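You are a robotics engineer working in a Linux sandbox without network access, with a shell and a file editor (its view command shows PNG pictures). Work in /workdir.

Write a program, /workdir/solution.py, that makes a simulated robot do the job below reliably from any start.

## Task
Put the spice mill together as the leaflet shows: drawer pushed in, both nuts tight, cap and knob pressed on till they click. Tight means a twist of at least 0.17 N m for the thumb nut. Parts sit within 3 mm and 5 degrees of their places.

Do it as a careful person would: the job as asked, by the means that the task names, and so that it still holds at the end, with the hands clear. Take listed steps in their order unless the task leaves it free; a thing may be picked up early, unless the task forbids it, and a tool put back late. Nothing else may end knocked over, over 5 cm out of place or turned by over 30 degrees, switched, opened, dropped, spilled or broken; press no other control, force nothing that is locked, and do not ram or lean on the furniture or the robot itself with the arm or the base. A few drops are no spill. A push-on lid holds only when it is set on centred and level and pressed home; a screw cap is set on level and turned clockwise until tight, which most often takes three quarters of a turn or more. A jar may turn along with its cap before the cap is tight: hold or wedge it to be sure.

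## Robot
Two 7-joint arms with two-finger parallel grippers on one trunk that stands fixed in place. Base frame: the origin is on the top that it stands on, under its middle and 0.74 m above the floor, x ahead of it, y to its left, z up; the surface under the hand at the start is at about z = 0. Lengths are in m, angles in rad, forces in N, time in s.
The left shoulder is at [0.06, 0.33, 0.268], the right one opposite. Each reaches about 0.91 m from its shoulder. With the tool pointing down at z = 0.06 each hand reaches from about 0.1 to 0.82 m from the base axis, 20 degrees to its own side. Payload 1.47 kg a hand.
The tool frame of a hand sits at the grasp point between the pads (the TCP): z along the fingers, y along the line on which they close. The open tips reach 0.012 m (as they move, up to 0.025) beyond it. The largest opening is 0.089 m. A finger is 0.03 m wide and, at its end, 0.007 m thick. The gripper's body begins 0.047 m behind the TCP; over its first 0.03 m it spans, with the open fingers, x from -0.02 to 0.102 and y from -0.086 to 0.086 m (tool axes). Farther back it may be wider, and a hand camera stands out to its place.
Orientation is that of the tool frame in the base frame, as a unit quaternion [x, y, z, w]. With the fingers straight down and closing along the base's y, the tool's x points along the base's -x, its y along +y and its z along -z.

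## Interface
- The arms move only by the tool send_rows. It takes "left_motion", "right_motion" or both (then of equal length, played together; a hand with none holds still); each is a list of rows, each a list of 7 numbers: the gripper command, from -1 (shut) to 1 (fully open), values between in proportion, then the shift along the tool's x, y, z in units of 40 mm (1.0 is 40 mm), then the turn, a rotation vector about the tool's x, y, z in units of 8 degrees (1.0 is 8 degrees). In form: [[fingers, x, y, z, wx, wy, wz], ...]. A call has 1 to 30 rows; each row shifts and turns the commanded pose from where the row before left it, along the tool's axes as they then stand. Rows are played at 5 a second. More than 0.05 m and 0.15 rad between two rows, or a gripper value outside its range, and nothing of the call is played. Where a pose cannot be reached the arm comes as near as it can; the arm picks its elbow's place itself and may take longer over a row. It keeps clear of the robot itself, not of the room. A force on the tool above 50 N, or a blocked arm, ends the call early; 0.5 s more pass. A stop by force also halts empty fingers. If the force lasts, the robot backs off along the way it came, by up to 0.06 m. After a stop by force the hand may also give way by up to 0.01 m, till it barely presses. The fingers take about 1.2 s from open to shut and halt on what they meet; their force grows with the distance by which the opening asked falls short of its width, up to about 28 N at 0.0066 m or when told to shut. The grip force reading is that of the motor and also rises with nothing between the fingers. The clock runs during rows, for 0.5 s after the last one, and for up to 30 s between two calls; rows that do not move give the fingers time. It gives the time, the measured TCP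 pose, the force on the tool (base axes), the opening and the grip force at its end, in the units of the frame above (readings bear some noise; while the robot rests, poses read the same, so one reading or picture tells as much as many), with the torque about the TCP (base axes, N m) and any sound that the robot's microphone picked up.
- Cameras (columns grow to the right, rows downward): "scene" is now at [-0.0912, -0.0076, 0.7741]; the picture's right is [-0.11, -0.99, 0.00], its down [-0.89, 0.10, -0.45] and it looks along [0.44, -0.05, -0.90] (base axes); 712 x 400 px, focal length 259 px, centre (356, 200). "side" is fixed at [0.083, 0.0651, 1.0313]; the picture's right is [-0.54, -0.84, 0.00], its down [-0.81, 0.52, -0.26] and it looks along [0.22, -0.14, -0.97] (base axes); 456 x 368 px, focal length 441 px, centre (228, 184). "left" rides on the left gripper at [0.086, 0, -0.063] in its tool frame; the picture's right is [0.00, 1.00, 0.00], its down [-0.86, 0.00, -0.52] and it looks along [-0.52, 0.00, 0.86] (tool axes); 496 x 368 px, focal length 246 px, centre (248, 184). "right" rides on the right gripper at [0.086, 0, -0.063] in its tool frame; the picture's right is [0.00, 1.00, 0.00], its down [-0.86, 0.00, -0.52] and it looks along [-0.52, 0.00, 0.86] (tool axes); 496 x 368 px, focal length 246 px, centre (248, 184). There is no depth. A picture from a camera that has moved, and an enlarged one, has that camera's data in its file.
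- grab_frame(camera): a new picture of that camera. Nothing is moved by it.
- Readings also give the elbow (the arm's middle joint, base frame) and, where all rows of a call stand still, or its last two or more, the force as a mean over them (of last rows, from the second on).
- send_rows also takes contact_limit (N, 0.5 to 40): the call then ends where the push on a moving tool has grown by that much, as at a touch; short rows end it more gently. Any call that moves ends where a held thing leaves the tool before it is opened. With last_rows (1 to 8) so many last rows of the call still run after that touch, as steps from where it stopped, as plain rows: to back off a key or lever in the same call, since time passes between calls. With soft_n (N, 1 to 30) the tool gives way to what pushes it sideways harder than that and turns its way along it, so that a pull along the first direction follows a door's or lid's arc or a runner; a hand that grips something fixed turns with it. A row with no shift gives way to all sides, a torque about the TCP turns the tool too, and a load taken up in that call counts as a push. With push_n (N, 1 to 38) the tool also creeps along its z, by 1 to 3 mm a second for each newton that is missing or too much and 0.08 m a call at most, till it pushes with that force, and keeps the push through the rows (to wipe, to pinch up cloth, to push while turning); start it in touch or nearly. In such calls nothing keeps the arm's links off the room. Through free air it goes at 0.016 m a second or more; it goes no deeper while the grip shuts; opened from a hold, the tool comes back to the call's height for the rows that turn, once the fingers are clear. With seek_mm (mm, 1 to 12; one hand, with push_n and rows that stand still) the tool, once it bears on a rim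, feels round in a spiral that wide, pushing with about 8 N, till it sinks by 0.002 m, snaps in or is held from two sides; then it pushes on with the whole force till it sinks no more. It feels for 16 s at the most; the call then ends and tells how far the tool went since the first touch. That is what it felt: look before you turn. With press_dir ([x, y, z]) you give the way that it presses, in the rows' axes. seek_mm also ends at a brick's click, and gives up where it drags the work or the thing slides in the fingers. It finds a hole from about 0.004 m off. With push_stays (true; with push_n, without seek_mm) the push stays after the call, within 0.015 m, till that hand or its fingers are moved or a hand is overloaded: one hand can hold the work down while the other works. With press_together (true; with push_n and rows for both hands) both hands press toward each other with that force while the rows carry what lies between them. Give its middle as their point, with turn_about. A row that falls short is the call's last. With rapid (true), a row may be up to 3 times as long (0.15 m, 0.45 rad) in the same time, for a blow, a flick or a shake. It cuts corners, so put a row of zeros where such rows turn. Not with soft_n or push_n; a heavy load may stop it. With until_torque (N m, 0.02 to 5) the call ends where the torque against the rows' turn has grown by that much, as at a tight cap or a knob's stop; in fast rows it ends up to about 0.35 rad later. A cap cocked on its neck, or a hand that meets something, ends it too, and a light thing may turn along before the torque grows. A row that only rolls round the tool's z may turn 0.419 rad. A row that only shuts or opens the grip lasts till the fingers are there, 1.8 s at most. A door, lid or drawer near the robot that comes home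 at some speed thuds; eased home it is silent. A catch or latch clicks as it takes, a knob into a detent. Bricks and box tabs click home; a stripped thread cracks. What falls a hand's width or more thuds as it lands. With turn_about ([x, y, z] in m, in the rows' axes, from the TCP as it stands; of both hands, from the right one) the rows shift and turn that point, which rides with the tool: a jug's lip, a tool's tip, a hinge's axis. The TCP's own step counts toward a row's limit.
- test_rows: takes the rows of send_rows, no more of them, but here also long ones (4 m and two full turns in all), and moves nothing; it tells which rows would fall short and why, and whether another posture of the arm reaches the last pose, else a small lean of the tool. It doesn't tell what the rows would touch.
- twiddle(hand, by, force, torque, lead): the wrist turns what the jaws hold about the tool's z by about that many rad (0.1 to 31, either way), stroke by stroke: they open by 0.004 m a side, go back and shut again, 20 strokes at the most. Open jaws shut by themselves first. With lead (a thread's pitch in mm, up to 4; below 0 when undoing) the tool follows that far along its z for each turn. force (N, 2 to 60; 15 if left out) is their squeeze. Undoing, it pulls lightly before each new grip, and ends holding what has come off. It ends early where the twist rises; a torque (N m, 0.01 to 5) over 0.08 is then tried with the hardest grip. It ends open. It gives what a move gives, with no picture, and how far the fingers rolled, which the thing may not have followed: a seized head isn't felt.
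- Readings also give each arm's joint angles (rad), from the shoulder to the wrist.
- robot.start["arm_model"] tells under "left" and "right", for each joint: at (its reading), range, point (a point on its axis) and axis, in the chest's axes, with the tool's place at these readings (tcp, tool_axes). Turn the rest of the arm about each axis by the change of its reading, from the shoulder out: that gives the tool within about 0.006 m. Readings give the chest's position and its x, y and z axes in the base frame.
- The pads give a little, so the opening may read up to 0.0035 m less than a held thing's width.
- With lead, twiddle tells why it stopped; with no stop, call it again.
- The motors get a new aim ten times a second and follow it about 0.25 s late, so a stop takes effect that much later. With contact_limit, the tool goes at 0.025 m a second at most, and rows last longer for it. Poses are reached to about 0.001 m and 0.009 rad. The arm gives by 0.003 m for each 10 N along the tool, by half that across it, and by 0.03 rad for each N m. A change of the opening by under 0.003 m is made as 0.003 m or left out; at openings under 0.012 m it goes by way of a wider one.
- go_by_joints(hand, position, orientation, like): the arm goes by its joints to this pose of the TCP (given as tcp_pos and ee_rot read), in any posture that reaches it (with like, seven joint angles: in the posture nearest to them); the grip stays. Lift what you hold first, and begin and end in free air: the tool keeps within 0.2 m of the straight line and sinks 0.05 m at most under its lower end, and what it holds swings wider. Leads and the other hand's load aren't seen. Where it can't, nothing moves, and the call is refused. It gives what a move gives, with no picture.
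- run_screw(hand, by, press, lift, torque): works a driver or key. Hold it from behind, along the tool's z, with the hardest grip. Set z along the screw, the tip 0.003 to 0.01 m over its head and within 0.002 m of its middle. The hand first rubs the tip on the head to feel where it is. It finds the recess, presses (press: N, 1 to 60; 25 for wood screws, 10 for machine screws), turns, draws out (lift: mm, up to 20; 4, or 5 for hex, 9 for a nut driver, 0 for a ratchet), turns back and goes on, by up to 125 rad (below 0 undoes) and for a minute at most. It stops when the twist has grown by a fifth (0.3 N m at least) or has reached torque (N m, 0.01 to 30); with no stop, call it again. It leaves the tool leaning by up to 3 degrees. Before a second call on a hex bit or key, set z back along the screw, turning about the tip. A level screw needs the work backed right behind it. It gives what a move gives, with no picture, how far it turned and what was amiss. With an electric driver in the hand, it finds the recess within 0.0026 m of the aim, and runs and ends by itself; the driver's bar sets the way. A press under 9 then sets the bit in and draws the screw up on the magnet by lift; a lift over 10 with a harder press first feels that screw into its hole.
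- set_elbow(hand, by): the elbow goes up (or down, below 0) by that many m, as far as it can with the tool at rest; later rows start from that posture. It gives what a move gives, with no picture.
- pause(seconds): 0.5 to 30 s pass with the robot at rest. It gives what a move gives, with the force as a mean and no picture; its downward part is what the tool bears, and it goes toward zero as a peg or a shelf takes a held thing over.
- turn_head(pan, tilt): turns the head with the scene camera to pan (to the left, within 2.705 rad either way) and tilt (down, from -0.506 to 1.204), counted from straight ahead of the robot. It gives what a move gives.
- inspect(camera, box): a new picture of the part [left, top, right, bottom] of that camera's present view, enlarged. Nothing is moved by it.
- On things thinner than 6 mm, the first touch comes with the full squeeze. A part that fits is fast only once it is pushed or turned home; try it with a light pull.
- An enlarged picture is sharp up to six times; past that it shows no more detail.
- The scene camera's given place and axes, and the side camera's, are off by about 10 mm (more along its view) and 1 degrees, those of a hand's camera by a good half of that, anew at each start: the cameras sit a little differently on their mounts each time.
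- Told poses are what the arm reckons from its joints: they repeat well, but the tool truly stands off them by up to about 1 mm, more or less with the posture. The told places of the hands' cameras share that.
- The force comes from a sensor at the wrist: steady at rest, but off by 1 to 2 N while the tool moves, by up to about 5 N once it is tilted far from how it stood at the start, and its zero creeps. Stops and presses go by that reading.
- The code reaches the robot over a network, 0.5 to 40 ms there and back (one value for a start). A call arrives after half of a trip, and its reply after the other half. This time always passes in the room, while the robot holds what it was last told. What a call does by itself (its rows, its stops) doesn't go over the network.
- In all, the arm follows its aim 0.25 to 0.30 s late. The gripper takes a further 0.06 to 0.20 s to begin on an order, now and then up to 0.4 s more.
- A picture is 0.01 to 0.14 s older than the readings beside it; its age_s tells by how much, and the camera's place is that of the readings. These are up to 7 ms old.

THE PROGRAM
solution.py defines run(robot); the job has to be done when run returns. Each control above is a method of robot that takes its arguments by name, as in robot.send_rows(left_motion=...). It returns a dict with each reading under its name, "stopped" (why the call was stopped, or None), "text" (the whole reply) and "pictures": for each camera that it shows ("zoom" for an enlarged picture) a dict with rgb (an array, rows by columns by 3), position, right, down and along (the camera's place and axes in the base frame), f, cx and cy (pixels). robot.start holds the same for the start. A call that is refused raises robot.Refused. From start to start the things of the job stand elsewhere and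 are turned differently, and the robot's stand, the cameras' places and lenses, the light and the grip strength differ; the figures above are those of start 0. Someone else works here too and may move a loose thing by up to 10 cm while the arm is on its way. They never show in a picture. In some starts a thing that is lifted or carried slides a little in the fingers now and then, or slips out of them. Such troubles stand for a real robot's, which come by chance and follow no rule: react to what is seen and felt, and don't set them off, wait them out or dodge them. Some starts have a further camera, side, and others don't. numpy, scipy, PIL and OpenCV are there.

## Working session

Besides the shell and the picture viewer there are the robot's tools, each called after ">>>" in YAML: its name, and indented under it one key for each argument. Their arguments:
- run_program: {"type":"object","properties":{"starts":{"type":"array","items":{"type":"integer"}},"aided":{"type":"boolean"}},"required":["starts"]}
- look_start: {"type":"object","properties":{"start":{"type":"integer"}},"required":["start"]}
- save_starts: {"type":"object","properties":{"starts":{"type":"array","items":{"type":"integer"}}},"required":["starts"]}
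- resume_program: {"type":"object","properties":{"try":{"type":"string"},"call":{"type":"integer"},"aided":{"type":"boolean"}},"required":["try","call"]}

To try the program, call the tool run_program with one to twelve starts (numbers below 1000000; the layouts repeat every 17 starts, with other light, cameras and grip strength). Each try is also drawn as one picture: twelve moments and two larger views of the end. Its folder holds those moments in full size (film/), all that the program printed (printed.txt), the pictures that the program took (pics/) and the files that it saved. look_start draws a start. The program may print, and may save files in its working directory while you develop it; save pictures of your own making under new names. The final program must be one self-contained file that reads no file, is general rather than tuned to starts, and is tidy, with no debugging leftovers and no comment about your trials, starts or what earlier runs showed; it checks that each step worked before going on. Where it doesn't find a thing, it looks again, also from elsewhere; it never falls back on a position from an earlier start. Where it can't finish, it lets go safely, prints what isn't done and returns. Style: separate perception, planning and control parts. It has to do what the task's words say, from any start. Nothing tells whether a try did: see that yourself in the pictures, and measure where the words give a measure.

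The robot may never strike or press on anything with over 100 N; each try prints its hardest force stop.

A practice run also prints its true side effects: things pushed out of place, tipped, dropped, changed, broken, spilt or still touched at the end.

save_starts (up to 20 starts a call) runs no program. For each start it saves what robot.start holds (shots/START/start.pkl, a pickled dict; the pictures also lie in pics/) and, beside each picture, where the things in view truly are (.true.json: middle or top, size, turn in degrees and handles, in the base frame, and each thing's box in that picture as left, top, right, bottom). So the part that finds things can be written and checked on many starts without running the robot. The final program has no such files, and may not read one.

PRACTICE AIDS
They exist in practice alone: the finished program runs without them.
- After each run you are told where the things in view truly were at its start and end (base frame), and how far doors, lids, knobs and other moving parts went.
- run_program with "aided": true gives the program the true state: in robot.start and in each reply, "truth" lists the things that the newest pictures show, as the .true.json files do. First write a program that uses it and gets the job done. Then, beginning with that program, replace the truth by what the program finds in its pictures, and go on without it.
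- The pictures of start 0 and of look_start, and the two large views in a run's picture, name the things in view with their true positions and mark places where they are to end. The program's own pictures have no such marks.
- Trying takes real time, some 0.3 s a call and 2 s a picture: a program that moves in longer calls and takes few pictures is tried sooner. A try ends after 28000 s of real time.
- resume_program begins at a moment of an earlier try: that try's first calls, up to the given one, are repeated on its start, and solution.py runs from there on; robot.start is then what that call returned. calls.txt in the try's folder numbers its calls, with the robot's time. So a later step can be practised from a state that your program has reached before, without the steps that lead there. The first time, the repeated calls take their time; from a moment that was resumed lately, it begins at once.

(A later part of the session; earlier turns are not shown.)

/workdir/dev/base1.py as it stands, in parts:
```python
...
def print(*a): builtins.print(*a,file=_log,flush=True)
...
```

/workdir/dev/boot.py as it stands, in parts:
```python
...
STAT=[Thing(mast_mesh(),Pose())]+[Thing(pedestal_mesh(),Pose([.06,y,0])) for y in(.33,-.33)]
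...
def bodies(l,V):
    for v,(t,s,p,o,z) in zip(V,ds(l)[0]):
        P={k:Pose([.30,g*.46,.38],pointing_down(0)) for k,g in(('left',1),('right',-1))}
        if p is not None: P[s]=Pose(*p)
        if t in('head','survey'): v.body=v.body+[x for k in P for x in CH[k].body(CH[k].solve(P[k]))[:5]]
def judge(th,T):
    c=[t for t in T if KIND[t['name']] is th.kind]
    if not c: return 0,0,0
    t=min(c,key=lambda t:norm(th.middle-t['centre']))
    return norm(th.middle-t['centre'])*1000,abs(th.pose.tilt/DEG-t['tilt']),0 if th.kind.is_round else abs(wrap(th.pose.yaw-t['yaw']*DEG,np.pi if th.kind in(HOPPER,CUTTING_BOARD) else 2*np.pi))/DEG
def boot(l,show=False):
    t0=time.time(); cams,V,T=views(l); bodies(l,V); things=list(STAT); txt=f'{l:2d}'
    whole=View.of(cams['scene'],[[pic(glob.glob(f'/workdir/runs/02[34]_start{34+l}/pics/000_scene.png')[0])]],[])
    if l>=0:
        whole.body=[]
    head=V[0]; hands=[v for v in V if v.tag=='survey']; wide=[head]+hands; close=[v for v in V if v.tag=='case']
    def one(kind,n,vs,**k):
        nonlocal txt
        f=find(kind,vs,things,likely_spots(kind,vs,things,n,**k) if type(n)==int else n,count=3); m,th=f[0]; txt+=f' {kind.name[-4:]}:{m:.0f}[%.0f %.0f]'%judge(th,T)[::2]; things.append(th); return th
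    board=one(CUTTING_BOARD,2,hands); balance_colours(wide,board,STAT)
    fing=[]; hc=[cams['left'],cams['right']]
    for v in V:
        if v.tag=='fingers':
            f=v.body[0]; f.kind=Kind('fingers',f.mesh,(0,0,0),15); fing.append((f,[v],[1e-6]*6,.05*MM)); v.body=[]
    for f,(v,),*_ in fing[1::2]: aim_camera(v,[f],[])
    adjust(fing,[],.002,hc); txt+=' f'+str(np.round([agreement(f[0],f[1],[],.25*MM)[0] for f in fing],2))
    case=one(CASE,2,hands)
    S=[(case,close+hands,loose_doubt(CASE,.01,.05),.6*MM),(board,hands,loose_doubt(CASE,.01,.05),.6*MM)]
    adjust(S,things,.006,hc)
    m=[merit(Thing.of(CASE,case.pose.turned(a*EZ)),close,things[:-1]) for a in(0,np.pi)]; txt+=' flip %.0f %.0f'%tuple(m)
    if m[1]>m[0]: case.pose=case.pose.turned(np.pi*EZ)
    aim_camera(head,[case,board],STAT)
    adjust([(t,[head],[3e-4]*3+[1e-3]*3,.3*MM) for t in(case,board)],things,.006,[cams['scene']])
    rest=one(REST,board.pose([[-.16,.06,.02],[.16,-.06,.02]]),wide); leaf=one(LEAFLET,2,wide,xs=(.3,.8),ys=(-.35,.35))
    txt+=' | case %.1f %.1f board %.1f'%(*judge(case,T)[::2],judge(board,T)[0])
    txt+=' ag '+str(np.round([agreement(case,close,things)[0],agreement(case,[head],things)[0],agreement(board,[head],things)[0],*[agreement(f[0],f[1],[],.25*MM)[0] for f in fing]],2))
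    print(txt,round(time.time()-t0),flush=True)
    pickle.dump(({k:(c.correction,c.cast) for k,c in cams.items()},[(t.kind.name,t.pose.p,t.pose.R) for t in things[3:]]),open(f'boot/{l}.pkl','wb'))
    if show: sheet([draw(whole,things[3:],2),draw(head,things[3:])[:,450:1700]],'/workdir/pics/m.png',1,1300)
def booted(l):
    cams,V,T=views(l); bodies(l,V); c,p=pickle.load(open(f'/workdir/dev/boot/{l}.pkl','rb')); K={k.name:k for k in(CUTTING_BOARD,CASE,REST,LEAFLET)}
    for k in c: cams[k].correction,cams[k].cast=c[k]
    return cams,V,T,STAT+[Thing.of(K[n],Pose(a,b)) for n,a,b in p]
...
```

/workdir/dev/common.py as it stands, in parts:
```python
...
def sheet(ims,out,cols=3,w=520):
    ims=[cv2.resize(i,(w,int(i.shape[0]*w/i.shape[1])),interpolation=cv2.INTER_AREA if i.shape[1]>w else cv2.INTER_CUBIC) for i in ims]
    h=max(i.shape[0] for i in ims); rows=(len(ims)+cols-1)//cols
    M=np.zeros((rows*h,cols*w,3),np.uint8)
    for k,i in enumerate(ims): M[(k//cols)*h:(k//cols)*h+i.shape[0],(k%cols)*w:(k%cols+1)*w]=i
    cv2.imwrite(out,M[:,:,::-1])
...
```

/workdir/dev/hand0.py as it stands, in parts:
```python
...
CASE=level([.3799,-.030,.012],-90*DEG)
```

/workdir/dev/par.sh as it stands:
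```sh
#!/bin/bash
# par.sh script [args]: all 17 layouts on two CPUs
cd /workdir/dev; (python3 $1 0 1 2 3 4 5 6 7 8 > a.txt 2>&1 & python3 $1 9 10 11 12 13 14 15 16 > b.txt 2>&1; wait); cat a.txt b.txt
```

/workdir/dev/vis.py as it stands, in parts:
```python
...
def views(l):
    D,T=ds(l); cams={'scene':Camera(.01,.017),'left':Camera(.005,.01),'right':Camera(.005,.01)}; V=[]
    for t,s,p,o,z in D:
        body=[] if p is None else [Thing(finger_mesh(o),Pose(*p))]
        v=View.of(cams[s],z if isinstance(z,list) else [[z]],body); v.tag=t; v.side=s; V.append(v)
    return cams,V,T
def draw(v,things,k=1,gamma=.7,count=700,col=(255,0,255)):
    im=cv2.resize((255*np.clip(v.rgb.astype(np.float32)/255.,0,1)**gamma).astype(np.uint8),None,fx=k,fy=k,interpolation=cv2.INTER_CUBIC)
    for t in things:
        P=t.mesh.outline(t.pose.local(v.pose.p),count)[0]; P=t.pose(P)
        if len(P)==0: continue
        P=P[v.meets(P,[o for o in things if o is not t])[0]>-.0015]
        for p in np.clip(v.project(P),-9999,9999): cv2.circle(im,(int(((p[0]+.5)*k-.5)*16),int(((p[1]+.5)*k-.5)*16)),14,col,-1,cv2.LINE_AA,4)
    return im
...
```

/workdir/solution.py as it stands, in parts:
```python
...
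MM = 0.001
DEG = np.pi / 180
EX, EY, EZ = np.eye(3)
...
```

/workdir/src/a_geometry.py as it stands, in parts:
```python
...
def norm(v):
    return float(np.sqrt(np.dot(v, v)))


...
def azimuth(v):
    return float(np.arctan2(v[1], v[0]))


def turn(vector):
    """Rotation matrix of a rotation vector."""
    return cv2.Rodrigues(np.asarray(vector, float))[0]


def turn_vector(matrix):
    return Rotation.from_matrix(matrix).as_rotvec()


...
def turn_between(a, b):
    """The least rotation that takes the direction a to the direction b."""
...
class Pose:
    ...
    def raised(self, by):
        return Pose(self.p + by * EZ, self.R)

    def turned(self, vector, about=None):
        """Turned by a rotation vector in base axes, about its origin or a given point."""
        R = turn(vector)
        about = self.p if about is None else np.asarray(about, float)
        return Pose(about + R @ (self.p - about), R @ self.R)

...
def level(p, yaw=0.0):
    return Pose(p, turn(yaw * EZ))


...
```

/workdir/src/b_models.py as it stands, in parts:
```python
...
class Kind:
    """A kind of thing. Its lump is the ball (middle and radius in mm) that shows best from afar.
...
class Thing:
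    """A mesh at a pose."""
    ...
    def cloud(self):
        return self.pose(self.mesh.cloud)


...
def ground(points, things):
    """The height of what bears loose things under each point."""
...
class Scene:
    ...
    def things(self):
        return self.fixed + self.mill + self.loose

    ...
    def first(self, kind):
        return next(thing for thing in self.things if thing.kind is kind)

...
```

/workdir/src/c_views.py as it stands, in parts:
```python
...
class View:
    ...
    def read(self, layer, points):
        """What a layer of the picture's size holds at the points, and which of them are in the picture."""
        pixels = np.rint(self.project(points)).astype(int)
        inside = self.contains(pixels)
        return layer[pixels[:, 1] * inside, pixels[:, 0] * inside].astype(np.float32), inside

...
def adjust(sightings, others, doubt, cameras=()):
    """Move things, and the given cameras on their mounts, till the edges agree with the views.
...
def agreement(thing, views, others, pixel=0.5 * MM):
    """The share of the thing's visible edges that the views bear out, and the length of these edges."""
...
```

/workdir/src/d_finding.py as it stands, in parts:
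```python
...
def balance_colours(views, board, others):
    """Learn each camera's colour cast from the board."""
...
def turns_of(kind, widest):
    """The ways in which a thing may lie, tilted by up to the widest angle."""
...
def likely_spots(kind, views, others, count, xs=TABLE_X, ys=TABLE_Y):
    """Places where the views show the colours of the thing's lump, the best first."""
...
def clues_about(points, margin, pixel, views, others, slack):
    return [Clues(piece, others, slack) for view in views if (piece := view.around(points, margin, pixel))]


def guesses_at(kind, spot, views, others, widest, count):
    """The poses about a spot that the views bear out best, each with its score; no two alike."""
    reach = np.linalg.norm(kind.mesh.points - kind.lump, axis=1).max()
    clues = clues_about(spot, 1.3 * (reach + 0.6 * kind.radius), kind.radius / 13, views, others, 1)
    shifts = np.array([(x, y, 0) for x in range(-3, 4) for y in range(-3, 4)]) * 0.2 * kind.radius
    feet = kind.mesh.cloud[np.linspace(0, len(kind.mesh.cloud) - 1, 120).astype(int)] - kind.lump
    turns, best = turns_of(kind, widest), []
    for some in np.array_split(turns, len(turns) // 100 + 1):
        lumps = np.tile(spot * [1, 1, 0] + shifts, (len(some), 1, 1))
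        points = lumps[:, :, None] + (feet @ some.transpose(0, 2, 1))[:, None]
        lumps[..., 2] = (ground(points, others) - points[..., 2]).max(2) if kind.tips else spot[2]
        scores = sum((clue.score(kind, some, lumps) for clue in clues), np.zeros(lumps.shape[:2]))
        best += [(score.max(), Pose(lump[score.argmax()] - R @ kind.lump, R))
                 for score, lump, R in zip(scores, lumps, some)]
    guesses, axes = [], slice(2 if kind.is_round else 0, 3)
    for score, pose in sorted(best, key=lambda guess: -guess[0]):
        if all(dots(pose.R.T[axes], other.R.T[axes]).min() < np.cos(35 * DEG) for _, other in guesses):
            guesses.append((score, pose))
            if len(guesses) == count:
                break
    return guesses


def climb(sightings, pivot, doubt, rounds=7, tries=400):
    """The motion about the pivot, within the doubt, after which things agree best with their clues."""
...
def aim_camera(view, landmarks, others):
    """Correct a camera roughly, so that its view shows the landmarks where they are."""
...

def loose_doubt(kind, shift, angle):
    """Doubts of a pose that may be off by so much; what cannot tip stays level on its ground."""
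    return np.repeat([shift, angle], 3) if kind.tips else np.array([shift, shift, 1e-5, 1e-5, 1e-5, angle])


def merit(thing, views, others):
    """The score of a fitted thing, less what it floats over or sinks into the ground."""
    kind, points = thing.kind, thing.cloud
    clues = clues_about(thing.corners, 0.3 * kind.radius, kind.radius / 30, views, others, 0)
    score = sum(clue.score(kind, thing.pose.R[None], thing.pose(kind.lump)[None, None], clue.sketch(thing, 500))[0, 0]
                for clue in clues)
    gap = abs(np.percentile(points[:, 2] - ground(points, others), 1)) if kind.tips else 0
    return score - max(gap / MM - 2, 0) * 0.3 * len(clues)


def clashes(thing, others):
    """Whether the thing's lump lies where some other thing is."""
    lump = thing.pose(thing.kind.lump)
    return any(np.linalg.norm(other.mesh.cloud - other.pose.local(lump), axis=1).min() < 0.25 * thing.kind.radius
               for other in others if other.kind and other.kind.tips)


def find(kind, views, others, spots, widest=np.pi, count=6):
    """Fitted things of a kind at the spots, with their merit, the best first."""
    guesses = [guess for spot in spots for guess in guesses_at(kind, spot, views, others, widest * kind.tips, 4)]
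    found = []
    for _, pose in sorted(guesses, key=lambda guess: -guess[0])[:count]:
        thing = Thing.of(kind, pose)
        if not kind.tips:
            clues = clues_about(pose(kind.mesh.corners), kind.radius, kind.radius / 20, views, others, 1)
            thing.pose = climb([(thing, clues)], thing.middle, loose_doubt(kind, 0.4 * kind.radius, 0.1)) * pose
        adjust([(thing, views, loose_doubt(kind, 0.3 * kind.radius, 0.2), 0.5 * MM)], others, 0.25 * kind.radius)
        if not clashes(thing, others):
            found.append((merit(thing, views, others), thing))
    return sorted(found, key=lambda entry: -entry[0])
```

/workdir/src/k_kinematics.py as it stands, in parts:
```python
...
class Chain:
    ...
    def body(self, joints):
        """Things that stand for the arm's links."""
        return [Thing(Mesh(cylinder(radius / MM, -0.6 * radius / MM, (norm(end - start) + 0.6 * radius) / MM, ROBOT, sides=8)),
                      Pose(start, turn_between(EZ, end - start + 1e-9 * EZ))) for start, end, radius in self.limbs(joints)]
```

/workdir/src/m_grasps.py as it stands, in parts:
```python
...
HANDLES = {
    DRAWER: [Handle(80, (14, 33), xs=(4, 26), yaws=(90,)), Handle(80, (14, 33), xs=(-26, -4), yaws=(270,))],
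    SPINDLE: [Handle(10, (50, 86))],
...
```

```bash
cd /workdir; python3 - <<'E'
p='src/m_grasps.py'; s=open(p).read()
s=s.replace("xs=(4, 26)","xs=(6, 30)").replace("xs=(-26, -4)","xs=(-30, -6)"); open(p,'w').write(s)
p='src/d_finding.py'; s=open(p).read()
s=s.replace("def guesses_at(kind, spot, views, others, widest, count):","def guesses_at(kind, spot, turns, views, others, count):")
s=s.replace("    turns, best = turns_of(kind, widest), []\n","    best = []\n")
a=s.index("def find(kind")
s=s[:a]+'''def settle(thing, views, others):
    """Set a fitted thing exactly level on the ground where the views bear that out as well."""
    kind, up = thing.kind, np.sign(thing.pose.R[2, 2]) * EZ
    if abs(thing.pose.R[2, 2]) > np.cos(15 * DEG):
        flat = Thing.of(kind, thing.pose.turned(turn_vector(turn_between(thing.pose.R[:, 2], up)), thing.middle))
        flat.pose = flat.pose.raised((ground(flat.cloud, others) - flat.cloud[:, 2]).max())
        adjust([(flat, views, level_doubt(2 * MM, 0.05), 0.5 * MM)], others, 2 * MM)
        if agreement(flat, views, others)[0] > agreement(thing, views, others)[0] - 0.03:
            thing.pose = flat.pose
    if kind.is_round:
        thing.pose = thing.pose * level((0, 0, 0), azimuth(thing.pose.R[2]))


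def find(kind, spots, turns, views, others, count=6):
    """Fitted things of a kind at the spots, with their merit, the best first."""
    guesses = [guess for spot in spots for guess in guesses_at(kind, spot, turns, views, others, 4)]
    found = []
    for _, pose in sorted(guesses, key=lambda guess: -guess[0])[:count]:
        thing = Thing.of(kind, pose)
        doubt = np.repeat([0.3 * kind.radius, 0.2], 3) if kind.tips else level_doubt(0.4 * kind.radius, 0.1)
        if not kind.tips:
            clues = clues_about(thing.corners, kind.radius, kind.radius / 20, views, others, 1)
            thing.pose = climb([(thing, clues)], thing.middle, doubt) * pose
        adjust([(thing, views, doubt, 0.5 * MM)], others, 0.25 * kind.radius)
        if not clashes(thing, others):
            found.append((merit(thing, views, others), thing))
    return sorted(found, key=lambda entry: -entry[0])
'''
a=s.index("def loose_doubt("); b=s.index("def merit(")
s=s[:a]+'''def level_doubt(shift, angle):
    """Doubts of a pose that stays level on its ground."""
    return np.array([shift, shift, 1e-5, 1e-5, 1e-5, angle])


'''+s[b:]
open(p,'w').write(s)
E
cat > src/e_survey.py <<'E'
# ======================================================================================
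# Perception: the cameras' places, and the things of the job
# ======================================================================================
SEARCH_ORDER = [HOPPER, DRAWER, RING, CRANK, SPINDLE, WHEEL, NUT, CAP, KNOB]
FIXED = [1e-6] * 6


def calibrate_on_fingers(camera, sightings):
    """Correct a hand's camera by pairs of its fingers and a view of them. Returns how well they then agree."""
    before, tries = dict(vars(camera)), []
    for fingers, view in [*sightings, (None, None)]:
        vars(camera).update(before)
        if fingers:
            aim_camera(view, [fingers], [])
        adjust([(f, [v], FIXED, 0.05 * MM) for f, v in sightings], [], 2 * MM if fingers else 6 * MM, [camera])
        tries.append((np.mean([agreement(f, [v], [], 0.25 * MM)[0] for f, v in sightings]), dict(vars(camera))))
        if tries[-1][0] > 0.8:
            break
    share, state = max(tries, key=lambda entry: entry[0])
    vars(camera).update(state)
    return share


def find_level(kind, views, others, spots=None, turns=None):
    """The best fit of a thing that stands level, or None."""
    spots = likely_spots(kind, views, others, 3) if spots is None else spots
    found = find(kind, spots, turns_of(kind, 0) if turns is None else turns, views, others, 4)
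    return found[0][1] if found and agreement(found[0][1], views, others, kind.radius / 40)[0] > 0.3 else None


def find_surroundings(board, views, others):
    """The rest on the board, and the leaflet, which faces the robot from behind the board."""
    rest = find_level(REST, views, others, board.pose(np.array([(-160, 60, 20), (160, -60, 20)]) * MM))
    spots = likely_spots(LEAFLET, views, others, 2, (board.pose.p[0], 0.8), (-0.35, 0.35))
    facing = np.array([turn(yaw * DEG * EZ) for yaw in range(-120, -59, 10)])
    return rest, find_level(LEAFLET, views, others, spots, facing)


def face_case(case, views, others):
    """Turn the fitted case round if its front is on the other side."""
    case.pose = max((case.pose.turned(angle * EZ) for angle in (0, np.pi)),
                    key=lambda pose: merit(Thing.of(CASE, pose), views, others))


def find_part(kind, views, others, thorough=False, barred=()):
    """The best fit of a loose part anywhere on the table, or None."""
    spots = [spot for spot in likely_spots(kind, views, others, 12 if thorough else 5)
             if all(norm((spot - other)[:2]) > kind.radius for other in barred)]
    widest = np.pi / 2 if kind is WHEEL else np.pi if kind.is_round or thorough else 0.4
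    found = find(kind, spots, turns_of(kind, widest), views, others, 12 if thorough else 6)
    if not found:
        return None
    settle(found[0][1], views, others)
    found[0][1].merit = [round(m) for m, t in found if t is found[0][1] or norm(t.middle - found[0][1].middle) > 1.5 * kind.radius][:2]  # DEV
    return found[0][1]
E
cd dev; python3 - <<'E'
p='boot.py'; s=open(p).read()
a=s.index("def boot(l"); b=s.index("def booted(")
s=s[:a]+'''def boot(l,show=False):
    t0=time.time(); cams,V,T=views(l); bodies(l,V); things=list(STAT); txt=f'{l:2d}'
    head=V[0]; hands=[v for v in V if v.tag=='survey']; wide=[head]+hands; close=[v for v in V if v.tag=='case']
    board=find_level(CUTTING_BOARD,hands,things); balance_colours(wide,board,STAT); things.append(board)
    fing={'left':[],'right':[]}; hc=[cams['left'],cams['right']]
    for v in V:
        if v.tag=='fingers':
            f=v.body[0]; f.kind=Kind('fingers',f.mesh,(0,0,0),15); fing[v.side].append((f,v)); v.body=[]
    txt+=' f'+str(np.round([calibrate_on_fingers(cams[s],fing[s]) for s in fing],2))
    case=find_level(CASE,hands,things); board=find_level(CUTTING_BOARD,hands,STAT+[case],[board.middle]); things=STAT+[board,case]
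    adjust([(case,close+hands,level_doubt(.01,.05),.6*MM),(board,hands,level_doubt(.01,.05),.6*MM)],things,.008,hc)
    face_case(case,close,things[:-1])
    aim_camera(head,[case,board],STAT)
    adjust([(t,[head],[3e-4]*3+[1e-3]*3,.3*MM) for t in(case,board)],things,.006,[cams['scene']])
    rest,leaf=find_surroundings(board,wide,things); things+=[rest,leaf]
    txt+=' | case %.1f %.1f board %.1f leaf %.0f %.0f'%(*judge(case,T)[::2],judge(board,T)[0],*judge(leaf,T)[::2])
    txt+=' ag '+str(np.round([agreement(case,close,things)[0],agreement(case,[head],things)[0],agreement(board,[head],things)[0],*[agreement(t,wide,things,t.kind.radius/40)[0] for t in things[3:]]],2))
    print(txt,round(time.time()-t0),flush=True)
    pickle.dump(({k:(c.correction,c.cast) for k,c in cams.items()},[(t.kind.name,t.pose.p,t.pose.R) for t in things[3:]]),open(f'boot/{l}.pkl','wb'))
    if show: sheet([draw(head,things[3:])[:,450:1700]],'/workdir/pics/m.png',1,1300)
'''+s[b:]
open(p,'w').write(s)
E
cat > surv.py <<'E'
from boot import *
def run(l,pic=False):
    t0=time.time(); cams,V,T,things=booted(l); wide=[v for v in V if v.tag in('head','survey')]; txt=f'{l:2d}'
    for kind in SEARCH_ORDER[:7]+SEARCH_ORDER[6:]:
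        t1=time.time(); th=find_part(kind,wide,things)
        if not th: txt+=f' {kind.name[-4:]}:NONE'; continue
        e=judge(th,T); a=agreement(th,wide,things)[0]; bad=e[0]>3.5 or e[1]>8 or e[2]>4
        txt+=f' {kind.name[-4:]}:'+'/'.join(map(str,th.merit))+f',{a*100:.0f}'+(f'[BAD {e[0]:.0f} {e[1]:.0f} {e[2]:.0f}]' if bad else '')+(f'({time.time()-t1:.0f}s)' if time.time()-t1>4 else ''); things.append(th)
    print(txt,round(time.time()-t0),flush=True)
    pickle.dump([(t.kind.name,t.pose.p,t.pose.R) for t in things[3:]],open(f'boot/s{l}.pkl','wb'))
    if pic: sheet([draw(wide[0],things[3:])[:,450:1700],*[draw(v,things[3:]) for v in wide[1:]]],'/workdir/pics/m.png',2,1000)
if __name__=='__main__':
    for l in map(int,sys.argv[1:]): run(l,len(sys.argv)==2)
E
./par.sh boot.py; ./par.sh surv.py
```

```text
 0 f[0.87 0.83] | case 1.1 0.1 board 9.0 leaf 1 0 ag [0.69 0.79 0.83 0.88 0.83 0.62 0.92] 10
 1 f[0.89 0.86] | case 1.0 0.1 board 9.1 leaf 1 0 ag [0.65 0.87 0.59 0.84 0.84 0.51 0.83] 10
 2 f[0.91 0.82] | case 1.1 0.1 board 9.4 leaf 2 0 ag [0.59 0.69 0.8  0.93 0.81 0.6  0.89] 9
 3 f[0.86 0.83] | case 1.0 0.0 board 9.1 leaf 1 0 ag [0.71 0.85 0.79 0.83 0.86 0.64 0.82] 10
 4 f[0.81 0.87] | case 1.1 0.3 board 9.1 leaf 1 0 ag [0.83 0.81 0.79 0.9  0.84 0.61 0.82] 9
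 5 f[0.82 0.84] | case 1.9 0.1 board 9.4 leaf 3 0 ag [0.64 0.83 0.89 0.9  0.82 0.58 0.88] 9
 6 f[0.86 0.36] | case 8.5 0.4 board 9.8 leaf 6 0 ag [0.38 0.87 0.77 0.64 0.64 0.56 0.86] 12
 7 f[0.89 0.86] | case 1.0 0.1 board 9.1 leaf 2 0 ag [0.73 0.82 0.88 0.91 0.84 0.76 0.89] 9
 8 f[0.83 0.51] | case 1.2 0.1 board 13.1 leaf 2 0 ag [0.56 0.89 0.52 0.68 0.74 0.58 0.81] 10
 9 f[0.8  0.89] | case 1.2 0.2 board 9.2 leaf 2 0 ag [0.75 0.72 0.83 0.86 0.8  0.57 0.91] 11
10 f[0.89 0.57] | case 1.1 0.2 board 9.8 leaf 4 0 ag [0.55 0.85 0.82 0.85 0.71 0.62 0.82] 11
11 f[0.89 0.81] | case 0.6 0.3 board 9.4 leaf 4 0 ag [0.75 0.9  0.87 0.87 0.83 0.63 0.75] 9
12 f[0.85 0.82] | case 1.4 0.1 board 9.0 leaf 1 0 ag [0.65 0.87 0.8  0.85 0.84 0.52 0.93] 9
13 f[0.88 0.86] | case 1.0 0.5 board 9.0 leaf 1 0 ag [0.67 0.71 0.87 0.91 0.79 0.55 0.97] 11
14 f[0.81 0.84] | case 0.9 0.3 board 9.2 leaf 1 1 ag [0.67 0.8  0.62 0.81 0.77 0.68 0.91] 10
15 f[0.88 0.89] | case 1.0 0.3 board 9.1 leaf 1 0 ag [0.63 0.78 0.84 0.86 0.8  0.76 0.85] 10
16 f[0.85 0.79] | case 1.1 0.4 board 9.3 leaf 2 0 ag [0.67 0.87 0.8  0.85 0.81 0.56 0.89] 11
 0 pper:85,75(4s) awer:40,70 ring:28,80 rank:64/20,74 ndle:34/17,72(6s) heel:30,74  nut:42/36,77  nut:36,83 cap:38,87 knob:39/9,76 31
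 1 pper:62,78 awer:43,79 ring:27,86 rank:71/12,85 ndle:32/17,80(6s) heel:29,88  nut:42/39,81  nut:39,79 cap:26,94 knob:42/10,78 27
 2 pper:82,76(4s) awer:17,62[BAD 7 5 2] ring:28,56[BAD 4 19 0] rank:59/10,74 ndle:30/16,77(6s) heel:25,70  nut:43/28,79  nut:28,77 cap:39,92 knob:22,75 31
 3 pper:79,77 awer:37,78 ring:19/4,83 rank:76/8,83(4s) ndle:12/6,86(7s) heel:35,85  nut:45/39,80  nut:39,84 cap:39,88 knob:44,82 29
 4 pper:74,81 awer:35,69 ring:32,80 rank:90/16,74 ndle:48/5,75(6s) heel:31,78  nut:44/40,84  nut:40,87 cap:27,70[BAD 2 25 0] knob:37/9,80 29
 5 pper:72,67(4s) awer:41,76 ring:19,70 rank:76/5,80 ndle:36/6,72(7s) heel:27,71[BAD 4 5 0]  nut:41/35,78  nut:35,69 cap:22,88[BAD 4 1 0] knob:38/6,78 29
 6 pper:41,59[BAD 9 0 0] awer:31,54[BAD 8 8 0] ring:18,53[BAD 4 15 0] rank:32/18,49[BAD 8 0 1] ndle:11/2,60[BAD 8 0 0](6s) heel:14/8,66[BAD 9 5 0]  nut:27/14,63[BAD 9 5 0]  nut:17,54[BAD 12 6 0] cap:21,62[BAD 9 4 0] knob:18/9,53[BAD 9 2 0] 26
 7 pper:77,75 awer:42,75 ring:27,80 rank:85/16,76 ndle:18/6,76[BAD 4 1 0](6s) heel:27,68  nut:39/38,72  nut:38,87 cap:35,81 knob:42,81 28
 8 pper:47,64 awer:30,56 ring:28,73 rank:35,63[BAD 9 16 2] ndle:22/13,74(7s) heel:22,62[BAD 6 8 0]  nut:28,62  nut:21,67 cap:23,63 knob:16/6,79[BAD 4 1 0](4s) 30
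 9 pper:69,72(4s) awer:42,72 ring:28,76 rank:87/14,76 ndle:34/13,61(7s) heel:26/7,74  nut:43/41,75  nut:41,76 cap:30,81 knob:35/10,73 31
10 pper:53,76 awer:55,77 ring:28,86 rank:74/15,75(4s) ndle:15/5,81(7s) heel:15,66  nut:28/22,62  nut:22,58[BAD 5 25 0] cap:29,65 knob:30/9,65(4s) 30
11 pper:52,74 awer:44,82 ring:29,83 rank:87/8,85 ndle:16/5,70(8s) heel:31/8,86  nut:43/37,83  nut:37,88 cap:28,92 knob:29/8,84(4s) 29
12 pper:74,72 awer:34,70 ring:28,80 rank:62/14,84 ndle:18/4,74(6s) heel:34,78  nut:39/24,70  nut:24,77 cap:35,82 knob:9/8,32[BAD 617 58 0] 27
13 pper:75,72 awer:33,70 ring:30,84 rank:76/9,83 ndle:35/16,62(6s) heel:28,73  nut:41/39,74  nut:39,81 cap:25,82 knob:34/11,76 27
14 pper:63,71 awer:33,56[BAD 4 0 1] ring:27,80 rank:62/6,73 ndle:20/5,73(8s) heel:29,71  nut:30/29,63  nut:29,65[BAD 4 2 0] cap:21,73 knob:33/8,61 29
15 pper:78,77 awer:31,74 ring:12/8,45[BAD 341 17 0] rank:58/3,68 ndle:37/16,85(6s) heel:31/8,77  nut:40/34,78  nut:34,81 cap:12,90 knob:34,72 25
16 pper:79,76 awer:35,75 ring:30,82 rank:73/13,86 ndle:25/7,69(6s) heel:28,74  nut:38/32,77  nut:32,75 cap:37,78 knob:40/11,77 28
```

```bash
cd /workdir; wc -l src/*.py dev/*.py; cat src/0_head.py src/a_geometry.py
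```

```text
    11 src/0_head.py
   263 src/a_geometry.py
   252 src/b_models.py
   178 src/c_views.py
   275 src/d_finding.py
    55 src/e_survey.py
    76 src/k_kinematics.py
    64 src/l_room.py
    62 src/m_grasps.py
   332 src/n_planner.py
    45 dev/base0.py
    90 dev/base1.py
    41 dev/boot.py
    27 dev/col.py
    18 dev/common.py
    37 dev/dims.py
    25 dev/e1.py
    14 dev/e10.py
    31 dev/e11.py
    11 dev/e2.py
    25 dev/e3.py
    24 dev/e4.py
    22 dev/e5.py
    26 dev/e6.py
     9 dev/e7.py
    35 dev/e8.py
    25 dev/e9.py
    19 dev/exp1.py
    20 dev/exp2.py
    24 dev/exp3.py
    38 dev/exp4.py
    25 dev/exp5.py
    16 dev/exp6.py
    26 dev/fitcase.py
    92 dev/fitdims.py
    32 dev/fitfing.py
    45 dev/fitparts.py
    58 dev/hand0.py
    21 dev/maps.py
    12 dev/mont.py
    13 dev/surv.py
     7 dev/t.py
    26 dev/t2.py
    22 dev/vis.py
  2569 total
"""Put the spice mill together as its leaflet shows."""
import copy
import functools
import itertools

import cv2
import numpy as np
from scipy.linalg import block_diag
from scipy.ndimage import gaussian_filter
from scipy.spatial import cKDTree
from scipy.spatial.transform import Rotation
# ======================================================================================
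# Geometry: rotations, poses and meshes
# ======================================================================================
MM = 0.001
DEG = np.pi / 180
EX, EY, EZ = np.eye(3)
CUBE = np.array(list(itertools.product((-1, 1), repeat=3)))


def norm(v):
    return float(np.sqrt(np.dot(v, v)))


def unit(v):
    return np.asarray(v, float) / max(norm(v), 1e-12)


def units(vectors):
    return vectors / np.maximum(np.linalg.norm(vectors, axis=-1, keepdims=True), 1e-12)


def dots(a, b):
    return np.einsum("...i,...i->...", a, b)


def cross(a, b):
    return a[..., [1, 2, 0]] * b[..., [2, 0, 1]] - a[..., [2, 0, 1]] * b[..., [1, 2, 0]]


def wrap(angle, period=2 * np.pi):
    return (angle + period / 2) % period - period / 2


def heading(angle):
    return np.array([np.cos(angle), np.sin(angle), 0.0])


def azimuth(v):
    return float(np.arctan2(v[1], v[0]))


def turn(vector):
    """Rotation matrix of a rotation vector."""
    return cv2.Rodrigues(np.asarray(vector, float))[0]


def turn_vector(matrix):
    return Rotation.from_matrix(matrix).as_rotvec()


def orthonormal(matrix):
    u, _, v = np.linalg.svd(matrix)
    return u @ v


def turn_between(a, b):
    """The least rotation that takes the direction a to the direction b."""
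    a, b = unit(a), unit(b)
    axis = np.cross(a, b)
    if norm(axis) < 1e-9:
        return np.eye(3) if a @ b > 0 else turn(np.pi * unit(np.cross(a, [0.3, 0.8, 0.5])))
    return turn(unit(axis) * np.arctan2(norm(axis), a @ b))


class Pose:
    """A frame: its origin p and its axes, the columns of R."""

    def __init__(self, p=(0, 0, 0), R=None):
        self.p = np.array(p, float)
        self.R = np.eye(3) if R is None else np.array(R, float)

    def __mul__(self, other):
        return Pose(self.p + self.R @ other.p, self.R @ other.R)

    def __call__(self, points):
        return np.asarray(points, float) @ self.R.T + self.p

    def inverse(self):
        return Pose(-self.p @ self.R, self.R.T)

    def local(self, points):
        return (np.asarray(points, float) - self.p) @ self.R

    def shifted(self, by):
        return Pose(self.p + by, self.R)

    def raised(self, by):
        return Pose(self.p + by * EZ, self.R)

    def turned(self, vector, about=None):
        """Turned by a rotation vector in base axes, about its origin or a given point."""
        R = turn(vector)
        about = self.p if about is None else np.asarray(about, float)
        return Pose(about + R @ (self.p - about), R @ self.R)

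    def stepped(self, step):
        return Pose(self.p + step[:3], turn(step[3:6]) @ self.R)

    def step_to(self, other):
        return np.r_[other.p - self.p, turn_vector(other.R @ self.R.T)]

    def toward(self, other, share):
        return self.stepped(self.step_to(other) * share)

    @property
    def yaw(self):
        return azimuth(self.R[:, 0])

    @property
    def tilt(self):
        return float(np.arccos(np.clip(self.R[2, 2], -1, 1)))


def level(p, yaw=0.0):
    return Pose(p, turn(yaw * EZ))


def lathe(profile, material, at=(0, 0, 0), axis=EZ, sides=32):
    """A solid of revolution; the (r, z) profile, in mm, runs counter-clockwise."""
    angles = np.arange(sides) * 2 * np.pi / sides
    points, rings, faces, materials = [], [], [], []
    for r, z in profile:
        count = sides if r > 0 else 1
        rings.append(len(points) + np.arange(sides) % count)
        points += [(r * np.cos(a), r * np.sin(a), z) for a in angles[:count]]
    for k in range(len(profile)):
        low, high = rings[k], rings[(k + 1) % len(profile)]
        for i in range(sides):
            j = (i + 1) % sides
            for face in ((low[i], low[j], high[j]), (low[i], high[j], high[i])):
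                if len(set(face)) == 3:
                    faces.append(face)
                    materials.append(material)
    return (np.array(points) @ turn_between(EZ, axis).T + at) * MM, faces, materials


def prism(outline, low, high, material):
    """An upright prism over a convex counter-clockwise outline, in mm."""
    n = len(outline)
    points = [(x, y, z) for z in (low, high) for x, y in outline]
    faces = [(0, i + 1, i) for i in range(1, n - 1)] + [(n, n + i, n + i + 1) for i in range(1, n - 1)]
    for i in range(n):
        j = (i + 1) % n
        faces += [(i, j, n + j), (i, n + j, n + i)]
    return np.array(points, float) * MM, faces, [material] * len(faces)


def rounded(xs, ys, radius):
    """The outline of a rectangle with round corners."""
    (x0, x1), (y0, y1) = (np.sort(ends) + [radius, -radius] for ends in (xs, ys))
    return [corner + radius * heading((k + step / 3) * np.pi / 2)[:2]
            for k, corner in enumerate([(x1, y1), (x0, y1), (x0, y0), (x1, y0)]) for step in range(4)]


def squared(solid, radius, half_x, half_y):
    """A lathed solid with its circles of the given radius drawn out to rectangles, in mm."""
    points, faces, materials = solid
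    ring = np.isclose(np.hypot(points[:, 0], points[:, 1]), radius * MM)
    points[ring, :2] *= np.array([half_x, half_y]) * MM / np.abs(points[ring, :2]).max(1, keepdims=True)
    return points, faces, materials


def block(xs, ys, zs, material):
    (x0, x1), (y0, y1) = sorted(xs), sorted(ys)
    return prism([(x0, y0), (x1, y0), (x1, y1), (x0, y1)], *zs, material)


def cylinder(radius, low, high, material, at=(0, 0, 0), bore=0.0, axis=EZ, sides=32):
    return lathe([(bore, low), (radius, low), (radius, high), (bore, high)], material, at, axis, sides)


class Mesh:
    """Solids joined to one body, with the edges and the surface points that pictures show of it."""

    def __init__(self, *solids):
        starts = np.cumsum([0] + [len(s[0]) for s in solids])
        self.points = np.vstack([s[0] for s in solids])
        self.faces = np.vstack([np.array(s[1]) + k for s, k in zip(solids, starts)])
        self.materials = np.concatenate([s[2] for s in solids])
        corners = self.points[self.faces]
        normals = cross(corners[:, 1] - corners[:, 0], corners[:, 2] - corners[:, 0])
        self.areas = np.linalg.norm(normals, axis=1) / 2
        self.normals = normals / np.maximum(2 * self.areas, 1e-15)[:, None]
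        self.offsets = dots(self.normals, corners[:, 0])
        ends = np.sort(np.stack([self.faces, np.roll(self.faces, -1, 1)], -1).reshape(-1, 2), 1)
        order = np.lexsort(ends.T)
        self.edges, self.beside = ends[order[::2]], order.reshape(-1, 2) // 3
        self.creases = dots(*self.normals[self.beside.T]) < np.cos(33 * DEG)
        self.middle = (self.points.min(0) + self.points.max(0)) / 2
        self.corners = self.middle + CUBE * (self.points.max(0) - self.middle)
        self.radius = float(np.linalg.norm(self.points - self.middle, axis=1).max())

    def cloud(self):
        """Points on the creases and the surface, close enough together to stand for the body."""
        spacing = max(4 * MM, self.radius / 20)
        creases = [np.linspace(a, b, int(norm(b - a) / spacing) + 2) for a, b in self.points[self.edges[self.creases]]]
        points = np.vstack([self.points, *creases, self.surface(int(self.areas.sum() / spacing ** 2) + 1)[0]])
        return points[np.sort(np.unique(np.rint(points / spacing * 3), axis=0, return_index=True)[1])]

    def facing(self, eye):
        return self.normals @ eye > self.offsets

    def cast(self, eye, rays):
        """How far each unit ray from the eye runs till it meets this body, and the material there."""
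        lengths, materials = np.full(len(rays), np.inf), np.full(len(rays), -1)
        ahead = self.middle - eye
        near = np.flatnonzero(ahead @ ahead - np.maximum(rays @ ahead, 0) ** 2 < self.radius ** 2
                              if norm(ahead) > self.radius else np.ones(len(rays)))
        front = np.flatnonzero(self.facing(eye)) if len(near) else []
        if len(front) == 0:
            return lengths, materials
        a, b, c = (self.points[self.faces[front]] - eye).transpose(1, 0, 2)
        walls = [cross(*pair).T.astype(np.float32) for pair in ((a, b), (b, c), (c, a))]
        for start in range(0, len(near), 1000):
            some = near[start:start + 1000]
            chosen = rays[some].astype(np.float32)
            ray, face = np.nonzero((chosen @ walls[0] <= 0) & (chosen @ walls[1] <= 0) & (chosen @ walls[2] <= 0))
            normals = self.normals[front[face]]
            run = dots(normals, a[face]) / np.minimum(dots(normals, rays[some[ray]]), -1e-9)
            order = np.argsort(-run)
            lengths[some[ray[order]]] = run[order]
            materials[some[ray[order]]] = self.materials[front[face[order]]]
        return lengths, materials

    def shows(self, eye, points):
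        """Which of the points this body leaves in sight of the eye."""
        lengths = np.linalg.norm(points - eye, axis=1)
        return self.cast(eye, (points - eye) / lengths[:, None])[0] > lengths - 0.4 * MM

    def outline(self, eye, count):
        """Points spread over the edges seen from the eye, their tangents and the length each stands for."""
        front = self.facing(eye)[self.beside]
        rim = front[:, 0] != front[:, 1]
        chosen = np.flatnonzero(rim | (self.creases & front[:, 0]))
        a, b = self.points[self.edges[chosen].T]
        ray = (a + b) / 2 - eye
        seen = np.linalg.norm(cross(b - a, ray), axis=1) / np.linalg.norm(ray, axis=1)
        total = np.cumsum(seen)
        marks = (np.arange(count) + 0.5) * total[-1] / count
        k = np.searchsorted(total, marks)
        share = 1 - (total[k] - marks) / seen[k]
        points = a[k] + (b - a)[k] * share[:, None]
        shown = self.shows(eye, points)
        self.last = (chosen[k][shown], share[shown])  # DEV
        weights = np.where(rim[chosen[k]], 1.0, 0.5) * total[-1] / count
        return points[shown], (b - a)[k][shown], weights[shown]

    def surface(self, count, areas=None):
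        """Points spread evenly over the surface, and the faces that they lie on."""
        total = np.cumsum(self.areas if areas is None else areas)
        face = np.searchsorted(total, (np.arange(count) + 0.5) * total[-1] / count)
        s, t = (np.arange(count)[:, None] * [0.7548777, 0.5698403] % 1).T
        s, t = np.where(s + t > 1, 1 - s, s), np.where(s + t > 1, 1 - t, t)
        a, b, c = self.points[self.faces[face]].transpose(1, 0, 2)
        return a + (b - a) * s[:, None] + (c - a) * t[:, None], face

    def patches(self, eye, count):
        """Points spread over the surface seen from the eye, their materials and the area each stands for."""
        areas = self.areas * np.maximum(self.normals @ unit(eye - self.middle), 0)
        points, faces = self.surface(count, areas)
        shown = self.shows(eye, points)
        return points[shown], self.materials[faces[shown]], np.full(shown.sum(), areas.sum() / count)
```

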